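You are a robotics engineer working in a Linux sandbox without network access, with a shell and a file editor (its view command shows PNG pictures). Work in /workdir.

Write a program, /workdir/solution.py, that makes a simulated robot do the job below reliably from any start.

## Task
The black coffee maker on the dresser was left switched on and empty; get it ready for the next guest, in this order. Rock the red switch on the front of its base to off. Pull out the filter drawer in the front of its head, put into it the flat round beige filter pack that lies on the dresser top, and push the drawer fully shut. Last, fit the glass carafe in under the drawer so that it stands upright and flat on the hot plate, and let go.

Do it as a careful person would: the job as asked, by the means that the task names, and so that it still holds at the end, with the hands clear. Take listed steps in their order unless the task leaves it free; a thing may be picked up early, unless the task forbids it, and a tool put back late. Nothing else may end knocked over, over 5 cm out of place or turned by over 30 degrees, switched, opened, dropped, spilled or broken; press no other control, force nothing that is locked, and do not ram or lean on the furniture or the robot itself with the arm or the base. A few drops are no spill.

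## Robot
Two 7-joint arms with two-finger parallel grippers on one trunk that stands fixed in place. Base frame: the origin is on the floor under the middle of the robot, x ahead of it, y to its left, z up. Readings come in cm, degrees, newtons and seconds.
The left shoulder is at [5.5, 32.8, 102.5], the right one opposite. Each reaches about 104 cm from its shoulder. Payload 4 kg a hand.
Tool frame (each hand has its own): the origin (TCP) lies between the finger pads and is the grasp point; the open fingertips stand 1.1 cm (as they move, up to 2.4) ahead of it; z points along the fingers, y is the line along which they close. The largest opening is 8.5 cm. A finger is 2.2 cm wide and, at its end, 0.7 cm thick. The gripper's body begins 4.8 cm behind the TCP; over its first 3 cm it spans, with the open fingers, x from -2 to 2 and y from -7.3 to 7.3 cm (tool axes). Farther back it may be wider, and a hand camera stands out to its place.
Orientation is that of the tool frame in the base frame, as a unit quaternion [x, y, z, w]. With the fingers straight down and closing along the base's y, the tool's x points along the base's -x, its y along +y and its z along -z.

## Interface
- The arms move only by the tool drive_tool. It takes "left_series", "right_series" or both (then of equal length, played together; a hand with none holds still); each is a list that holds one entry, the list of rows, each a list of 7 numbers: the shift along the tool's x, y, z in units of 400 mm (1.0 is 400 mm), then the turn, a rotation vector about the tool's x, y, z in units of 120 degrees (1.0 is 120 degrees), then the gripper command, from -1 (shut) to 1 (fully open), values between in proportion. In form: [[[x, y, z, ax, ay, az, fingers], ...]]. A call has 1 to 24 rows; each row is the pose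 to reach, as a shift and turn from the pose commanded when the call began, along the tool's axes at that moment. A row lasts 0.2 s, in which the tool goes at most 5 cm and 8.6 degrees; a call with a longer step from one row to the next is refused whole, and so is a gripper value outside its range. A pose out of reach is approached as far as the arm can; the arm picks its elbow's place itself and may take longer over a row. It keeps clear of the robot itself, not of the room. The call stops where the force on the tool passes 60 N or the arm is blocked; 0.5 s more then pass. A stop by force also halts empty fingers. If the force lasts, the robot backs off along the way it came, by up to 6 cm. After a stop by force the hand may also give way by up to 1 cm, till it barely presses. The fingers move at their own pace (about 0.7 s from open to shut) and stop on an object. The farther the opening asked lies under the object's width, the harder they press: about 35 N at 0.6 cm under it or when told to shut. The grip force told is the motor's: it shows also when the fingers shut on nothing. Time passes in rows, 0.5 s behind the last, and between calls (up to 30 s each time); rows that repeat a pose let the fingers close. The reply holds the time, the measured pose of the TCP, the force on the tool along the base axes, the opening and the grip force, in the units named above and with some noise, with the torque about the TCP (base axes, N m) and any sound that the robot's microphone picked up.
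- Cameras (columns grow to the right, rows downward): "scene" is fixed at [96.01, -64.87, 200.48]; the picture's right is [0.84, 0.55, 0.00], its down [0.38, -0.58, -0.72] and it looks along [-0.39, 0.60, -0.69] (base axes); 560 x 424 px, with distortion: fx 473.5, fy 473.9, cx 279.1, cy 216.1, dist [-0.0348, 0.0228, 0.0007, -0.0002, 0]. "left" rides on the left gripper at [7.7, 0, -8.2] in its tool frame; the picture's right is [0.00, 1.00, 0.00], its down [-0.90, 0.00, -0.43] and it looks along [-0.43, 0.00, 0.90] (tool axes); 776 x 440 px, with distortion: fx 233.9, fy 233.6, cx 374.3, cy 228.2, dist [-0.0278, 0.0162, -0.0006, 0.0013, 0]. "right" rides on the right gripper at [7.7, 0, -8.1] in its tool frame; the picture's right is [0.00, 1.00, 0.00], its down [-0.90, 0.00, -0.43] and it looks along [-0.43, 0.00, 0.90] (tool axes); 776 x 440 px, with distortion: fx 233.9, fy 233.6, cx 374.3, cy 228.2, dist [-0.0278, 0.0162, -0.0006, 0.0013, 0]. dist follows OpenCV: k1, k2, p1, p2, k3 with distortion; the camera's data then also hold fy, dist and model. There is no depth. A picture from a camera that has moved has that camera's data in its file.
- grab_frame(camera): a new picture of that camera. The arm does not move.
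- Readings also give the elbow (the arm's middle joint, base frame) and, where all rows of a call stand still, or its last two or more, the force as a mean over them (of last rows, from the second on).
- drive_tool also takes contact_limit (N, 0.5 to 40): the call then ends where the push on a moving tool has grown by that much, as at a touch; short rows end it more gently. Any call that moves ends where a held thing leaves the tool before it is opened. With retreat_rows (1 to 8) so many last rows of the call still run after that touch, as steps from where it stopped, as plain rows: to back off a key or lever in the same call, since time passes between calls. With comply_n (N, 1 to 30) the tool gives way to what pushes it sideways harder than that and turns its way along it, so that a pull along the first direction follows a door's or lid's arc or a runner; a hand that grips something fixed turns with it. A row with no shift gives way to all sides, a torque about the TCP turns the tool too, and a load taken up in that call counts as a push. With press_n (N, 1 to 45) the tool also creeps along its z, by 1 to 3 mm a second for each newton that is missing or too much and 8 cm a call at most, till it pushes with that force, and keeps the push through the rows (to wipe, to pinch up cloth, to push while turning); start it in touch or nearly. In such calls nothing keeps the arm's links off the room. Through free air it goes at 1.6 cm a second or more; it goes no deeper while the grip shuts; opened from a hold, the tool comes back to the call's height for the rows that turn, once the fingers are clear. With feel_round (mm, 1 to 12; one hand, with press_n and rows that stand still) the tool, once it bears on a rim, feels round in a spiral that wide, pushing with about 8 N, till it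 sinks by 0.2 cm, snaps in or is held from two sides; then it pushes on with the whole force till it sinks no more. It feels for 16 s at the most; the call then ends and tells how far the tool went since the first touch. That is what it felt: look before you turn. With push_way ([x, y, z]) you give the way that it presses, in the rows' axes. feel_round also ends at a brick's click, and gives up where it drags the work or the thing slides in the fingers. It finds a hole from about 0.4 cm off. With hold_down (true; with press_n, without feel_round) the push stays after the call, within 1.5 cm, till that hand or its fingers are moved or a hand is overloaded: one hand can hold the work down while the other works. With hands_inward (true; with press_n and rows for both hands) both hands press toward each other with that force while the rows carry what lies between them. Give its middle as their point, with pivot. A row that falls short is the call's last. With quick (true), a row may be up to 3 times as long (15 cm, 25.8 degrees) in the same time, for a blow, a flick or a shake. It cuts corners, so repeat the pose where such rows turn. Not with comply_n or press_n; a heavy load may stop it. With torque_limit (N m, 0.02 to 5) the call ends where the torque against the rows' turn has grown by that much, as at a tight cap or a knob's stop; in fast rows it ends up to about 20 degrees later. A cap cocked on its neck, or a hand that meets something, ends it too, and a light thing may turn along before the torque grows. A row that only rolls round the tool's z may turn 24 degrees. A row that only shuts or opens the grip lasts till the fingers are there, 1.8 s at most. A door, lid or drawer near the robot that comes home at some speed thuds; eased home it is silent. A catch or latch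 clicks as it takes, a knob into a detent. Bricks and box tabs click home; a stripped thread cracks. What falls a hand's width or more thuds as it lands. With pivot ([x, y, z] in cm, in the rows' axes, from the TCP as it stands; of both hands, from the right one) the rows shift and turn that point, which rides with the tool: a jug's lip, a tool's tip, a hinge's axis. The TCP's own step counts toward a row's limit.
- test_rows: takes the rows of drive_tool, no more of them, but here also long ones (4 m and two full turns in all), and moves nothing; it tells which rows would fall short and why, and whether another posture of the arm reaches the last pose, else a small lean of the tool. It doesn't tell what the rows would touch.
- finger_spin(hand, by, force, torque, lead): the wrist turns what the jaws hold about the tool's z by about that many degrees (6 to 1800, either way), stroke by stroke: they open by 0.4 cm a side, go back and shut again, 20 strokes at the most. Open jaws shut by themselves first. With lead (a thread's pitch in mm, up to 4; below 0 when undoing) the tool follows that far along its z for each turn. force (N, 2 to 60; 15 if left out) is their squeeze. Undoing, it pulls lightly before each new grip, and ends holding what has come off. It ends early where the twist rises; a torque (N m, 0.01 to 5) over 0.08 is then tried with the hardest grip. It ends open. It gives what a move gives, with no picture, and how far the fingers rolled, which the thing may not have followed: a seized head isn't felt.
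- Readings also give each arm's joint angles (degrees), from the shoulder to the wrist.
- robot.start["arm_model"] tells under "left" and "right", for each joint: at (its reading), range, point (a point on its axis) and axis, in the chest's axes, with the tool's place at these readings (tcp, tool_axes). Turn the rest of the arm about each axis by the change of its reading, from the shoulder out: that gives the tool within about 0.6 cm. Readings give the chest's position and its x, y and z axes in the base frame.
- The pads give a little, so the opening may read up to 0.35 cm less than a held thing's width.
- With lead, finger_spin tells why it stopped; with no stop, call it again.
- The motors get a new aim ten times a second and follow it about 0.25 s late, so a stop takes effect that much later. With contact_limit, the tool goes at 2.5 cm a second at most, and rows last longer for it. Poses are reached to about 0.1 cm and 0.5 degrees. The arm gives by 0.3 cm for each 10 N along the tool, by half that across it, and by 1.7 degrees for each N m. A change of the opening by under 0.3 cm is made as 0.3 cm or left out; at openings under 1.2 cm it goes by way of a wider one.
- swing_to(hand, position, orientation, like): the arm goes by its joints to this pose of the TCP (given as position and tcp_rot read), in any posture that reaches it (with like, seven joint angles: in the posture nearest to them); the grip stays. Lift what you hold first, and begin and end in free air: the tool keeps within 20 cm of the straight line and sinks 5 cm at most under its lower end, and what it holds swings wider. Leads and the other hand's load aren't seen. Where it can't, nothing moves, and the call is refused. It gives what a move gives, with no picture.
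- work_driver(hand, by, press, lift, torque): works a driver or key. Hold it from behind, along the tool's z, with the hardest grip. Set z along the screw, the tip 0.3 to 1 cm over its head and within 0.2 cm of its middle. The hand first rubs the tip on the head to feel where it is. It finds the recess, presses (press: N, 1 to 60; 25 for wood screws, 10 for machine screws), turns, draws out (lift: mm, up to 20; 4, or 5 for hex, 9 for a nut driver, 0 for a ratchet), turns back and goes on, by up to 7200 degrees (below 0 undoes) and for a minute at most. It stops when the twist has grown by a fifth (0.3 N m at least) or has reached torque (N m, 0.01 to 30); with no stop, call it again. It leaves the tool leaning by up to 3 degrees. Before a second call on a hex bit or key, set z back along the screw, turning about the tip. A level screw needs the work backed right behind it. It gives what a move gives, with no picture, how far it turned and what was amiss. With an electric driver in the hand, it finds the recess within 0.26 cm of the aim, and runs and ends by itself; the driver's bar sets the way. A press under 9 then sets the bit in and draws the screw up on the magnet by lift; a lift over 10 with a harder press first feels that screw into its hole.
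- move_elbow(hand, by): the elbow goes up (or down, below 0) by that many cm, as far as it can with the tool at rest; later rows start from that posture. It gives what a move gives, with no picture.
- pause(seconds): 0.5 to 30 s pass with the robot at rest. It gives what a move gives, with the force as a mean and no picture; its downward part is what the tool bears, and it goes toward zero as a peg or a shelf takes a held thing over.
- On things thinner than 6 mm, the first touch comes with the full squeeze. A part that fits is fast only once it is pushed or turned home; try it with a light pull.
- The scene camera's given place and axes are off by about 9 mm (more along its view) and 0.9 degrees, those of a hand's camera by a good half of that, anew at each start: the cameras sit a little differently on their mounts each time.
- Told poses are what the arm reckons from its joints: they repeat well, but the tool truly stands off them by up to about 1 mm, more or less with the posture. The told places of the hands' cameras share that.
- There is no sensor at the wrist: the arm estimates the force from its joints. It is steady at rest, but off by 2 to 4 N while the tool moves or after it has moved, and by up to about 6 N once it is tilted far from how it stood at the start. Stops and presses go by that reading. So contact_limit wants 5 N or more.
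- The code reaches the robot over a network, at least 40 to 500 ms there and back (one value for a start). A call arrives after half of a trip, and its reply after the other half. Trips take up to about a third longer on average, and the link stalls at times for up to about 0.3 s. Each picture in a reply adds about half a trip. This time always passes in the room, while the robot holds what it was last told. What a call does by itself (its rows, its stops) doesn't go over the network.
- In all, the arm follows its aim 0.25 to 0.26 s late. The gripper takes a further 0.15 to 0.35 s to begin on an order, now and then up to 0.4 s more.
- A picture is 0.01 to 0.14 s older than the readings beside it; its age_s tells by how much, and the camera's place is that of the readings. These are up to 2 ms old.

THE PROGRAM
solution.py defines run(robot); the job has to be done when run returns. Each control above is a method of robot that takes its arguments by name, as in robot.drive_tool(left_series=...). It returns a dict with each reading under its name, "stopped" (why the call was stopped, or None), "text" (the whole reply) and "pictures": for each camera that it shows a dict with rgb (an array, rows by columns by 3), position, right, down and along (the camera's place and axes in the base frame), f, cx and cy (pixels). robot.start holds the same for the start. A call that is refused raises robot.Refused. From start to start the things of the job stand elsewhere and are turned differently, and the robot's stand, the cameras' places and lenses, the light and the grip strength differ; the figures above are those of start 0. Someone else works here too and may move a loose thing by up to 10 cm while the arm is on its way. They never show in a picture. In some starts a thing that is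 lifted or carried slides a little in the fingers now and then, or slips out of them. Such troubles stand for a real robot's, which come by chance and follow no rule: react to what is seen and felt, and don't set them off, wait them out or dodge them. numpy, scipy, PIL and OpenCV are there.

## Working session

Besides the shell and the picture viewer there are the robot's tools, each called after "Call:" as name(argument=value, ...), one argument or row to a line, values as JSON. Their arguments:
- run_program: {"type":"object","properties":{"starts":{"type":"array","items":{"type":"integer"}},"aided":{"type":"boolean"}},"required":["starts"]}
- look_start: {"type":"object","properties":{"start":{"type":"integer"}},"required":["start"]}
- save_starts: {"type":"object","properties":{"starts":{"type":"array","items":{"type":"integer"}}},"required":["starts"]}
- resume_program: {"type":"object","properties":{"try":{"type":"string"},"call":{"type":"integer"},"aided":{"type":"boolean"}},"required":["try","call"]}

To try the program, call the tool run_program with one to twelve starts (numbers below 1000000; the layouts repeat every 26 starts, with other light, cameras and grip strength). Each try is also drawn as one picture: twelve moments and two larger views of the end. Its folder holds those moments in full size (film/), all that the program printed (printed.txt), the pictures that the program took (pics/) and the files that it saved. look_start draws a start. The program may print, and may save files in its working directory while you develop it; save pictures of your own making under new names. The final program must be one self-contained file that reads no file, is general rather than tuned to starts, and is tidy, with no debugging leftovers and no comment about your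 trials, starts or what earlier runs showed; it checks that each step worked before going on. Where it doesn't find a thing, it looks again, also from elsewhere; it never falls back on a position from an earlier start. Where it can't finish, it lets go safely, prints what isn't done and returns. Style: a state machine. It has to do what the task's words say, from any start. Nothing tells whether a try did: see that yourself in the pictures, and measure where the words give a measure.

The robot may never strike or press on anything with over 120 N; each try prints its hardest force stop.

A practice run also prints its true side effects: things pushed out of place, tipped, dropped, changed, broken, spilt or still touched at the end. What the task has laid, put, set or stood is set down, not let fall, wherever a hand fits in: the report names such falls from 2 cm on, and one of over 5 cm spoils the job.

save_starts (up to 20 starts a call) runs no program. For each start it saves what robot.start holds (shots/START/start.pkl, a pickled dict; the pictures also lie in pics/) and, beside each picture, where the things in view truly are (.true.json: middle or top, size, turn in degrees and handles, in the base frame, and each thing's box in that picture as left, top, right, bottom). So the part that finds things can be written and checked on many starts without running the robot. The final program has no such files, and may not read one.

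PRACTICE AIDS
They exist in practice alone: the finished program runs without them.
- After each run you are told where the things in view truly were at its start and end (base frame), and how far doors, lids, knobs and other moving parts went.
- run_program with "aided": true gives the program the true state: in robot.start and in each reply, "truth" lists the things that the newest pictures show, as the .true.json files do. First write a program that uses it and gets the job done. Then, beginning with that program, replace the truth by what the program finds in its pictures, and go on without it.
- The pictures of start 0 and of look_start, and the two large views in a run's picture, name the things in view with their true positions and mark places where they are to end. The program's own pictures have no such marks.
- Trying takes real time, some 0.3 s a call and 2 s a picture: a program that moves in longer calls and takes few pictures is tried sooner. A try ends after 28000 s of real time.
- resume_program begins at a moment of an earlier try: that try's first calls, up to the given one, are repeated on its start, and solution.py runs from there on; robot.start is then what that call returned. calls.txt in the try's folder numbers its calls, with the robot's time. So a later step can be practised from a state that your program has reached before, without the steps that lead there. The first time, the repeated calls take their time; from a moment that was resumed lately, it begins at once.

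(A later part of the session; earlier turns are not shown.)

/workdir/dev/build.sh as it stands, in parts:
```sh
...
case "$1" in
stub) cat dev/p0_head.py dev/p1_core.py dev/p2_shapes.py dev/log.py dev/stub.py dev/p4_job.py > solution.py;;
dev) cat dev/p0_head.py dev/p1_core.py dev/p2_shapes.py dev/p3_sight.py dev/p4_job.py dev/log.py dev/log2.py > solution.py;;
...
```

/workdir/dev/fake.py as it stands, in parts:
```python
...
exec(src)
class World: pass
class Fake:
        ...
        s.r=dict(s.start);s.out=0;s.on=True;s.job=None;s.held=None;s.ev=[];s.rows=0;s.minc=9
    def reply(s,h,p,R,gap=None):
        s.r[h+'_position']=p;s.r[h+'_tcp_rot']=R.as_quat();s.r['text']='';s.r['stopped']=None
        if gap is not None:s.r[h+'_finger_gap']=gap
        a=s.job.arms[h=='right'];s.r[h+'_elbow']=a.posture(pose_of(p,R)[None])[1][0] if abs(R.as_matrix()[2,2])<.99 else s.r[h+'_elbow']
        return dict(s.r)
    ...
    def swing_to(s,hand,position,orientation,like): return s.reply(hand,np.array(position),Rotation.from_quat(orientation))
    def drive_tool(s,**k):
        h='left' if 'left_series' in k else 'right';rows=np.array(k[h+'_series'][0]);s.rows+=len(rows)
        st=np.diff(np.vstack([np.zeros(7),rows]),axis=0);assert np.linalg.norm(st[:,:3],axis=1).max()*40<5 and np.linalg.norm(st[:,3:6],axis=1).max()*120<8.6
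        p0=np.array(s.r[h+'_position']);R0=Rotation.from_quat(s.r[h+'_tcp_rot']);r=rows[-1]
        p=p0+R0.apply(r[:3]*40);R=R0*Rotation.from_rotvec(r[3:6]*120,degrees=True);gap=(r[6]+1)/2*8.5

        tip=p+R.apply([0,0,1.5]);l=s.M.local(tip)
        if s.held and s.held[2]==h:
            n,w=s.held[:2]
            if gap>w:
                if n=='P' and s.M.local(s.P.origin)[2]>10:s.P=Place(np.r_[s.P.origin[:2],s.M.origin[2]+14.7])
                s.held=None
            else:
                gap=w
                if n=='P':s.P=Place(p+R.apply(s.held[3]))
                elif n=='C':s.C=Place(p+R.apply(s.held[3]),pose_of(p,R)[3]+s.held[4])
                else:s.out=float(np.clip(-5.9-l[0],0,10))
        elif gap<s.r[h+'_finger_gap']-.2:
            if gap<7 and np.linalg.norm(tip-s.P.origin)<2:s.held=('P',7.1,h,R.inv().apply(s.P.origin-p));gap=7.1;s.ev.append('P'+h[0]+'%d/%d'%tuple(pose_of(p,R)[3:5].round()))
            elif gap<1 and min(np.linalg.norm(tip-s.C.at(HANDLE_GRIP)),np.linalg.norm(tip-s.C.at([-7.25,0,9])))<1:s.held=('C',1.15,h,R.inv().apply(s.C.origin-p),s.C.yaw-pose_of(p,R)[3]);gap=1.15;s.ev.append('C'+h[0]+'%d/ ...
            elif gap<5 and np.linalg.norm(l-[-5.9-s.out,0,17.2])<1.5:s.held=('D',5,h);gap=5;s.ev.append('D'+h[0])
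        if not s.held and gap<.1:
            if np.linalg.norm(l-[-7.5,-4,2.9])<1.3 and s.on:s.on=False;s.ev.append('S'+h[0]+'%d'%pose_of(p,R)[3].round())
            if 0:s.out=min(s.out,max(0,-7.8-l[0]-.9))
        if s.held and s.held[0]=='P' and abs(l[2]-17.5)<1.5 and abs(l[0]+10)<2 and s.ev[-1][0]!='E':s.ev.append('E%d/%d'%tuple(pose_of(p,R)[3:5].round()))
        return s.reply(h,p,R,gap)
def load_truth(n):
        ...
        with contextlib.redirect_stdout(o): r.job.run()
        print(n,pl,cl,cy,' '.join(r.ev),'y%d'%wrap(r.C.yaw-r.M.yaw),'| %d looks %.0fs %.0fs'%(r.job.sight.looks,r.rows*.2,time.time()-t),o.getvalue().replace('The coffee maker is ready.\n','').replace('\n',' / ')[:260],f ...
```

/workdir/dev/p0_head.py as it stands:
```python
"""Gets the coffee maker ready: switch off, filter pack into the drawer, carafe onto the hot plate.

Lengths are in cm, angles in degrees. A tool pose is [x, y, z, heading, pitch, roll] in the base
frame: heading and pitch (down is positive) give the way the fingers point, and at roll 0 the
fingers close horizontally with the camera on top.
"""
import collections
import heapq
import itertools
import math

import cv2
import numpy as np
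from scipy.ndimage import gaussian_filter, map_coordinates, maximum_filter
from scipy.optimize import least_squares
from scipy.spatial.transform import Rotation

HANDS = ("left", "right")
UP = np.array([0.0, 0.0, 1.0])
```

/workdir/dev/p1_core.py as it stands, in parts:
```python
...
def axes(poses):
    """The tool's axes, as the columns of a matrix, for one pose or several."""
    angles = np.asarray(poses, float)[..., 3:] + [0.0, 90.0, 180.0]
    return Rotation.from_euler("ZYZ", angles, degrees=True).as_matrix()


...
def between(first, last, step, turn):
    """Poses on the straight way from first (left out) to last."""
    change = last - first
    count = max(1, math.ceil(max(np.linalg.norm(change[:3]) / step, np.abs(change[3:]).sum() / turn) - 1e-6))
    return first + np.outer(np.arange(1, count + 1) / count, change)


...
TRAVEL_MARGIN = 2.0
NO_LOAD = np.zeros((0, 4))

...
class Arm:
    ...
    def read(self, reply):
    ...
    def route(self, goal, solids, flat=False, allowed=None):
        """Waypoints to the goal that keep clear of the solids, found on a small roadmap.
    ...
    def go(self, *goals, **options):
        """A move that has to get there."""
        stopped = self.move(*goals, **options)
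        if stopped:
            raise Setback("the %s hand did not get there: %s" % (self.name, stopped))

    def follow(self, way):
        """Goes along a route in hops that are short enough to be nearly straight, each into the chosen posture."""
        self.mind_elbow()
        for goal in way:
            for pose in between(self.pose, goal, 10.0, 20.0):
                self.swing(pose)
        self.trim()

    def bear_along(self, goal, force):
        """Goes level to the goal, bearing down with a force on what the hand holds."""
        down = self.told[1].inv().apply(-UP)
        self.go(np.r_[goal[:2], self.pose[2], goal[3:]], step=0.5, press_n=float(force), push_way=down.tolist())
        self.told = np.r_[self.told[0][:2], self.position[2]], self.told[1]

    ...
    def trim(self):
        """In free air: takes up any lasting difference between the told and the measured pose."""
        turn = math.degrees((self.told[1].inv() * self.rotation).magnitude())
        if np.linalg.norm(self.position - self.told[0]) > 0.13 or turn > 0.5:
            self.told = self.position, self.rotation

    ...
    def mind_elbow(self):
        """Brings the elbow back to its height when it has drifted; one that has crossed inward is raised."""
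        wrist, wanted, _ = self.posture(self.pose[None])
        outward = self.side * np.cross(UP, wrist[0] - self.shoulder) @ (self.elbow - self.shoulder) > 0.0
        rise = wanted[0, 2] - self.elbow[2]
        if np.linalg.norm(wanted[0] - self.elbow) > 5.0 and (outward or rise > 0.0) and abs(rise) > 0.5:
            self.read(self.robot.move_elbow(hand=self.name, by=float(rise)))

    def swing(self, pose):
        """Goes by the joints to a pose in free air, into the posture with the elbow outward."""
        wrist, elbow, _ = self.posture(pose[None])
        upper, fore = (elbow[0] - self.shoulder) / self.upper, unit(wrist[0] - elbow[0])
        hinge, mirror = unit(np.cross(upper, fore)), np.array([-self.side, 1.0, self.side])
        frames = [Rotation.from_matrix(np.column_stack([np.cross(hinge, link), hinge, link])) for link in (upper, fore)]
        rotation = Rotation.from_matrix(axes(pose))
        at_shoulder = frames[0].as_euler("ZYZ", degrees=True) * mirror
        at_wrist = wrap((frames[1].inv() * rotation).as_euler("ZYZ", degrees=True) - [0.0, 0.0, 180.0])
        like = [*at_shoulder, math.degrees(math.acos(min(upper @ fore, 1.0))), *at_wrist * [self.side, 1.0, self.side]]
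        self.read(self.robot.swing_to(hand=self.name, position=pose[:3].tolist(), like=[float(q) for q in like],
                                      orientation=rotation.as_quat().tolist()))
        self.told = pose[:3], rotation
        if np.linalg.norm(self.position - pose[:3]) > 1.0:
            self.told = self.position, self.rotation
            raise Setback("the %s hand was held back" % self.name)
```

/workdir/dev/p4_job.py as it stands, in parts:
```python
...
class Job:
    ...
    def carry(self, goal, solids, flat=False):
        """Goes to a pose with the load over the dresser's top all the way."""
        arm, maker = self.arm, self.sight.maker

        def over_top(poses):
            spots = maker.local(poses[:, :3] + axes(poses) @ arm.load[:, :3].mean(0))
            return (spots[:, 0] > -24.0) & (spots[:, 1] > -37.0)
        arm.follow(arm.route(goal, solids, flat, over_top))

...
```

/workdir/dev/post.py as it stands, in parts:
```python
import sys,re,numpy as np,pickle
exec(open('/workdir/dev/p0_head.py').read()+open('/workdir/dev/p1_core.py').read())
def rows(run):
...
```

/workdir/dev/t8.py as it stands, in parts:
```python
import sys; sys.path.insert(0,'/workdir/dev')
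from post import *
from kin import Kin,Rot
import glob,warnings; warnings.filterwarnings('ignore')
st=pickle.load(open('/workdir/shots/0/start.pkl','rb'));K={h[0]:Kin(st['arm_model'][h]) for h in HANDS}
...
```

```bash
cd /workdir && python - <<'EOF'
c=open('dev/p1_core.py').read()
a=c.index('    def swing(self, pose):')
c=c[:a]+'''    def swing(self, pose):
        """Goes by the joints to the high rest pose, into the posture with the elbow outward."""
        rotation = Rotation.from_matrix(axes(pose))
        self.read(self.robot.swing_to(hand=self.name, position=pose[:3].tolist(), like=REST_JOINTS,
                                      orientation=rotation.as_quat().tolist()))
        self.told = pose[:3], rotation
        self.trim()
'''
c=c.replace("NO_LOAD = ","REST_JOINTS = [-91.0, 35.0, -156.0, 75.0, 60.0, 82.0, -29.0]\nNO_LOAD = ")
a=c.index('    def follow(self'); b=c.index('    def bear_along')
c=c[:a]+'''    def follow(self, way, **pace):
        """Goes along a route piece by piece, minding the elbow."""
        for goal in way:
            for pose in between(self.pose, goal, PIECE[0], PIECE[1]):
                self.mind_elbow()
                self.go(pose, **pace)
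        self.mind_elbow()
        self.trim()

'''+c[b:]
c=c.replace("NO_LOAD = ","PIECE = [14.0, 14.0, 6.0]\nNO_LOAD = ").replace("self.elbow) > 5.0 and","self.elbow) > PIECE[2] and")
open('dev/p1_core.py','w').write(c)
p=open('dev/p4_job.py').read()
p=p.replace("arm.follow(arm.route(goal, solids, flat, over_top))","arm.follow(arm.route(goal, solids, flat, over_top), step=2.2, turn=5.5)")
open('dev/p4_job.py','w').write(p)
f=open('dev/fake.py').read()
f=f.replace("class World: pass","sys.path.insert(0,'/workdir/dev')\nfrom kin import Kin\nimport warnings; warnings.filterwarnings('ignore')\nif os.environ.get('PIECE'): PIECE[:]=eval(os.environ['PIECE'])")
a=f.index("    def reply(");b=f.index("    def drive_tool")
f=f[:a]+'''        s.K={h:Kin(s.start['arm_model'][h]) for h in HANDS};s.q={h:np.radians(s.start[h+'_joint angles']) for h in HANDS};s.Q=[];s.calls=0;s.elb=0;s.heldcalls={'P':0,'C':0,'D':0}
    def note(s,h):
        e=s.K[h].fk(s.q[h])[2][3];s.Q.append(np.r_[np.degrees(s.q[h]),e[2],abs(e[1])]);return e
    def reply(s,h,p,R,gap=None,text=''):
        s.r[h+'_position']=p;s.r[h+'_tcp_rot']=R.as_quat();s.r['text']=text;s.r['stopped']=None;s.calls+=1
        if s.held:s.heldcalls[s.held[0]]+=1
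        if gap is not None:s.r[h+'_finger_gap']=gap
        s.r[h+'_elbow']=s.note(h);s.r[h+'_joint angles']=np.degrees(s.q[h])
        return dict(s.r)
    def move_elbow(s,hand,by):
        k=s.K[hand];q=s.q[hand];p,R,P,A=k.fk(q);goal=P[3][2]+by;s.elb+=1
        for _ in range(150):
            pp,RR,P,A=k.fk(q);n=np.linalg.svd(np.vstack([np.cross(A,pp-P).T/100,A.T]))[2][-1]
            dz=np.cross(A[:3],P[3]-P[:3])[:,2]@n[:3]
            q2,ok=k.ik(p,R,q+.04*n*np.sign(dz*by),margin=0,it=5);z=k.fk(q2)[2][3][2]
            if not ok or (z-P[3][2])*by<=0:break
            q=q2
            if (z-goal)*by>0:break
        s.q[hand]=q;return s.reply(hand,np.array(s.r[hand+'_position']),Rotation.from_quat(s.r[hand+'_tcp_rot']))
    def swing_to(s,hand,position,orientation,like):
        R=Rotation.from_quat(orientation);s.q[hand],ok=s.K[hand].ik(np.array(position),R.as_matrix(),np.radians(like));assert ok
        s.ev.append('sw') if len(s.ev) else s.Q.clear();return s.reply(hand,np.array(position),R)
    def step(s,h,p,R):
        k=s.K[h];q=s.q[h];R=R.as_matrix()
        for it in range(12):
            pp,RR,P,A=k.fk(q);e=np.r_[(p-pp)/100,Rotation.from_matrix(R@RR.T).as_rotvec()]
            if np.abs(e).max()<1.5e-3:break
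            J=np.vstack([np.cross(A,pp-P).T/100,A.T]);free=np.ones(7)
            for _ in range(2):
                Jf=J*free;dq=Jf.T@np.linalg.solve(Jf@Jf.T+1e-5*np.eye(6),e);blk=(q+dq<k.lo)|(q+dq>k.hi)
                if not blk.any():break
                free[blk]=0
            q=np.clip(q+dq*min(1,.15/np.abs(dq).max()),k.lo,k.hi)
        s.q[h]=q;s.note(h);return np.abs(e).max()<8e-3
'''+f[b:]
f=f.replace("        p=p0+R0.apply(r[:3]*40)","""        text=''
        for r in rows:
            if not s.step(h,p0+R0.apply(r[:3]*40),R0*Rotation.from_rotvec(r[3:6]*120,degrees=True)): text='out of reach';s.ev.append('OOR%s'%np.degrees(s.q[h]).round().astype(int));break
        p=p0+R0.apply(r[:3]*40)""").replace("return s.reply(h,p,R,gap)","return s.reply(h,p,R,gap,text)")
f=f.replace("        print(n,pl,cl,cy,","        Q=np.array(r.Q).round().astype(int)\n        if os.environ.get('Q'): print(n,'q1',Q[:,0].min(),Q[:,0].max(),'q2',Q[:,1].min(),'q3',Q[:,2].min(),Q[:,2].max(),'q5',abs(Q[:,4]).max(),'q6',Q[:,5].min(),Q[:,5].max(),'q7',abs(Q[:,6]).max(),'ez',Q[:,7].min(),'ey',Q[:,8].min(),'calls',r.calls,r.elb,r.heldcalls['P'],r.heldcalls['C'],o.getvalue().replace('The coffee maker is ready.\\n','').replace('\\n',' / ')[:80],[e for e in r.ev if 'OOR' in e][:1],flush=True);continue\n        print(n,pl,cl,cy,")
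open('dev/fake.py','w').write(f)
EOF
(Q=1 python dev/fake.py - $(seq 0 12) > /tmp/a.txt) & Q=1 python dev/fake.py - $(seq 13 25) > /tmp/b.txt; wait; cat /tmp/a.txt /tmp/b.txt
```

```text
0 q1 -91 53 q2 13 q3 -157 -50 q5 110 q6 8 103 q7 103 ez 126 ey 13 calls 122 14 10 16  []
1 q1 -89 43 q2 10 q3 -154 -38 q5 111 q6 43 100 q7 93 ez 132 ey 13 calls 99 6 9 13  []
2 q1 -89 51 q2 13 q3 -156 -49 q5 112 q6 33 106 q7 100 ez 132 ey 14 calls 106 10 11 13  []
3 q1 -93 52 q2 13 q3 -153 -59 q5 138 q6 -28 111 q7 110 ez 133 ey 17 calls 124 11 11 20  []
4 q1 -107 49 q2 6 q3 -158 -55 q5 110 q6 10 115 q7 108 ez 126 ey 12 calls 135 22 11 19  []
5 q1 -89 38 q2 11 q3 -156 -54 q5 115 q6 9 103 q7 103 ez 123 ey 19 calls 118 17 10 23  []
6 q1 -102 53 q2 13 q3 -157 -47 q5 107 q6 7 103 q7 97 ez 125 ey 13 calls 141 19 11 21  []
7 q1 -89 89 q2 -36 q3 -152 23 q5 112 q6 9 110 q7 106 ez 129 ey 14 calls 114 11 11 19  []
8 q1 -89 43 q2 13 q3 -157 -56 q5 111 q6 23 104 q7 102 ez 133 ey 20 calls 103 7 10 13  []
9 q1 -106 56 q2 3 q3 -159 -47 q5 113 q6 9 113 q7 100 ez 126 ey 6 calls 148 29 12 19  []
10 q1 -93 52 q2 13 q3 -160 -59 q5 118 q6 -109 111 q7 151 ez 125 ey 17 calls 129 14 10 19  []
11 q1 -107 56 q2 9 q3 -159 -50 q5 110 q6 14 114 q7 103 ez 125 ey 6 calls 129 18 12 16  []
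12 q1 -95 43 q2 7 q3 -158 -48 q5 111 q6 5 106 q7 98 ez 124 ey 13 calls 127 18 11 16  []
13 q1 -103 51 q2 13 q3 -157 -49 q5 112 q6 31 106 q7 100 ez 126 ey 14 calls 125 17 11 13  []
14 q1 -89 43 q2 15 q3 -159 -56 q5 111 q6 35 104 q7 96 ez 133 ey 20 calls 102 8 10 12  []
15 q1 -89 28 q2 11 q3 -159 -57 q5 109 q6 8 100 q7 101 ez 132 ey 24 calls 110 12 10 18  []
16 q1 -109 49 q2 6 q3 -159 -60 q5 110 q6 23 114 q7 103 ez 123 ey 17 calls 125 17 11 14  []
17 q1 -95 40 q2 10 q3 -157 -48 q5 110 q6 5 107 q7 97 ez 126 ey 18 calls 137 19 13 18  []
18 q1 -95 43 q2 12 q3 -158 -48 q5 110 q6 32 106 q7 99 ez 128 ey 13 calls 124 16 11 14  []
19 q1 -89 43 q2 10 q3 -157 -53 q5 111 q6 8 104 q7 104 ez 129 ey 20 calls 111 10 10 19  []
20 q1 -89 51 q2 11 q3 -161 -49 q5 111 q6 6 106 q7 105 ez 132 ey 14 calls 107 7 11 16  []
21 q1 -89 49 q2 6 q3 -159 -60 q5 110 q6 14 114 q7 106 ez 133 ey 17 calls 112 12 12 17  []
22 q1 -163 -41 q2 10 q3 -160 -101 q5 108 q6 42 109 q7 101 ez 120 ey 39 calls 106 14 12 13  []
23 q1 -89 36 q2 9 q3 -157 -53 q5 111 q6 9 106 q7 107 ez 125 ey 22 calls 121 17 12 21  []
24 q1 -89 31 q2 -20 q3 -152 1 q5 173 q6 -98 98 q7 173 ez 122 ey 19 calls 101 6 9 15 rest: the left hand did not get there: out of reach /  ['OOR[  10  -20    1   84 -173  -50  173]']
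25 q1 -102 53 q2 12 q3 -157 -50 q5 108 q6 8 106 q7 102 ez 123 ey 13 calls 128 16 9 18  []
```

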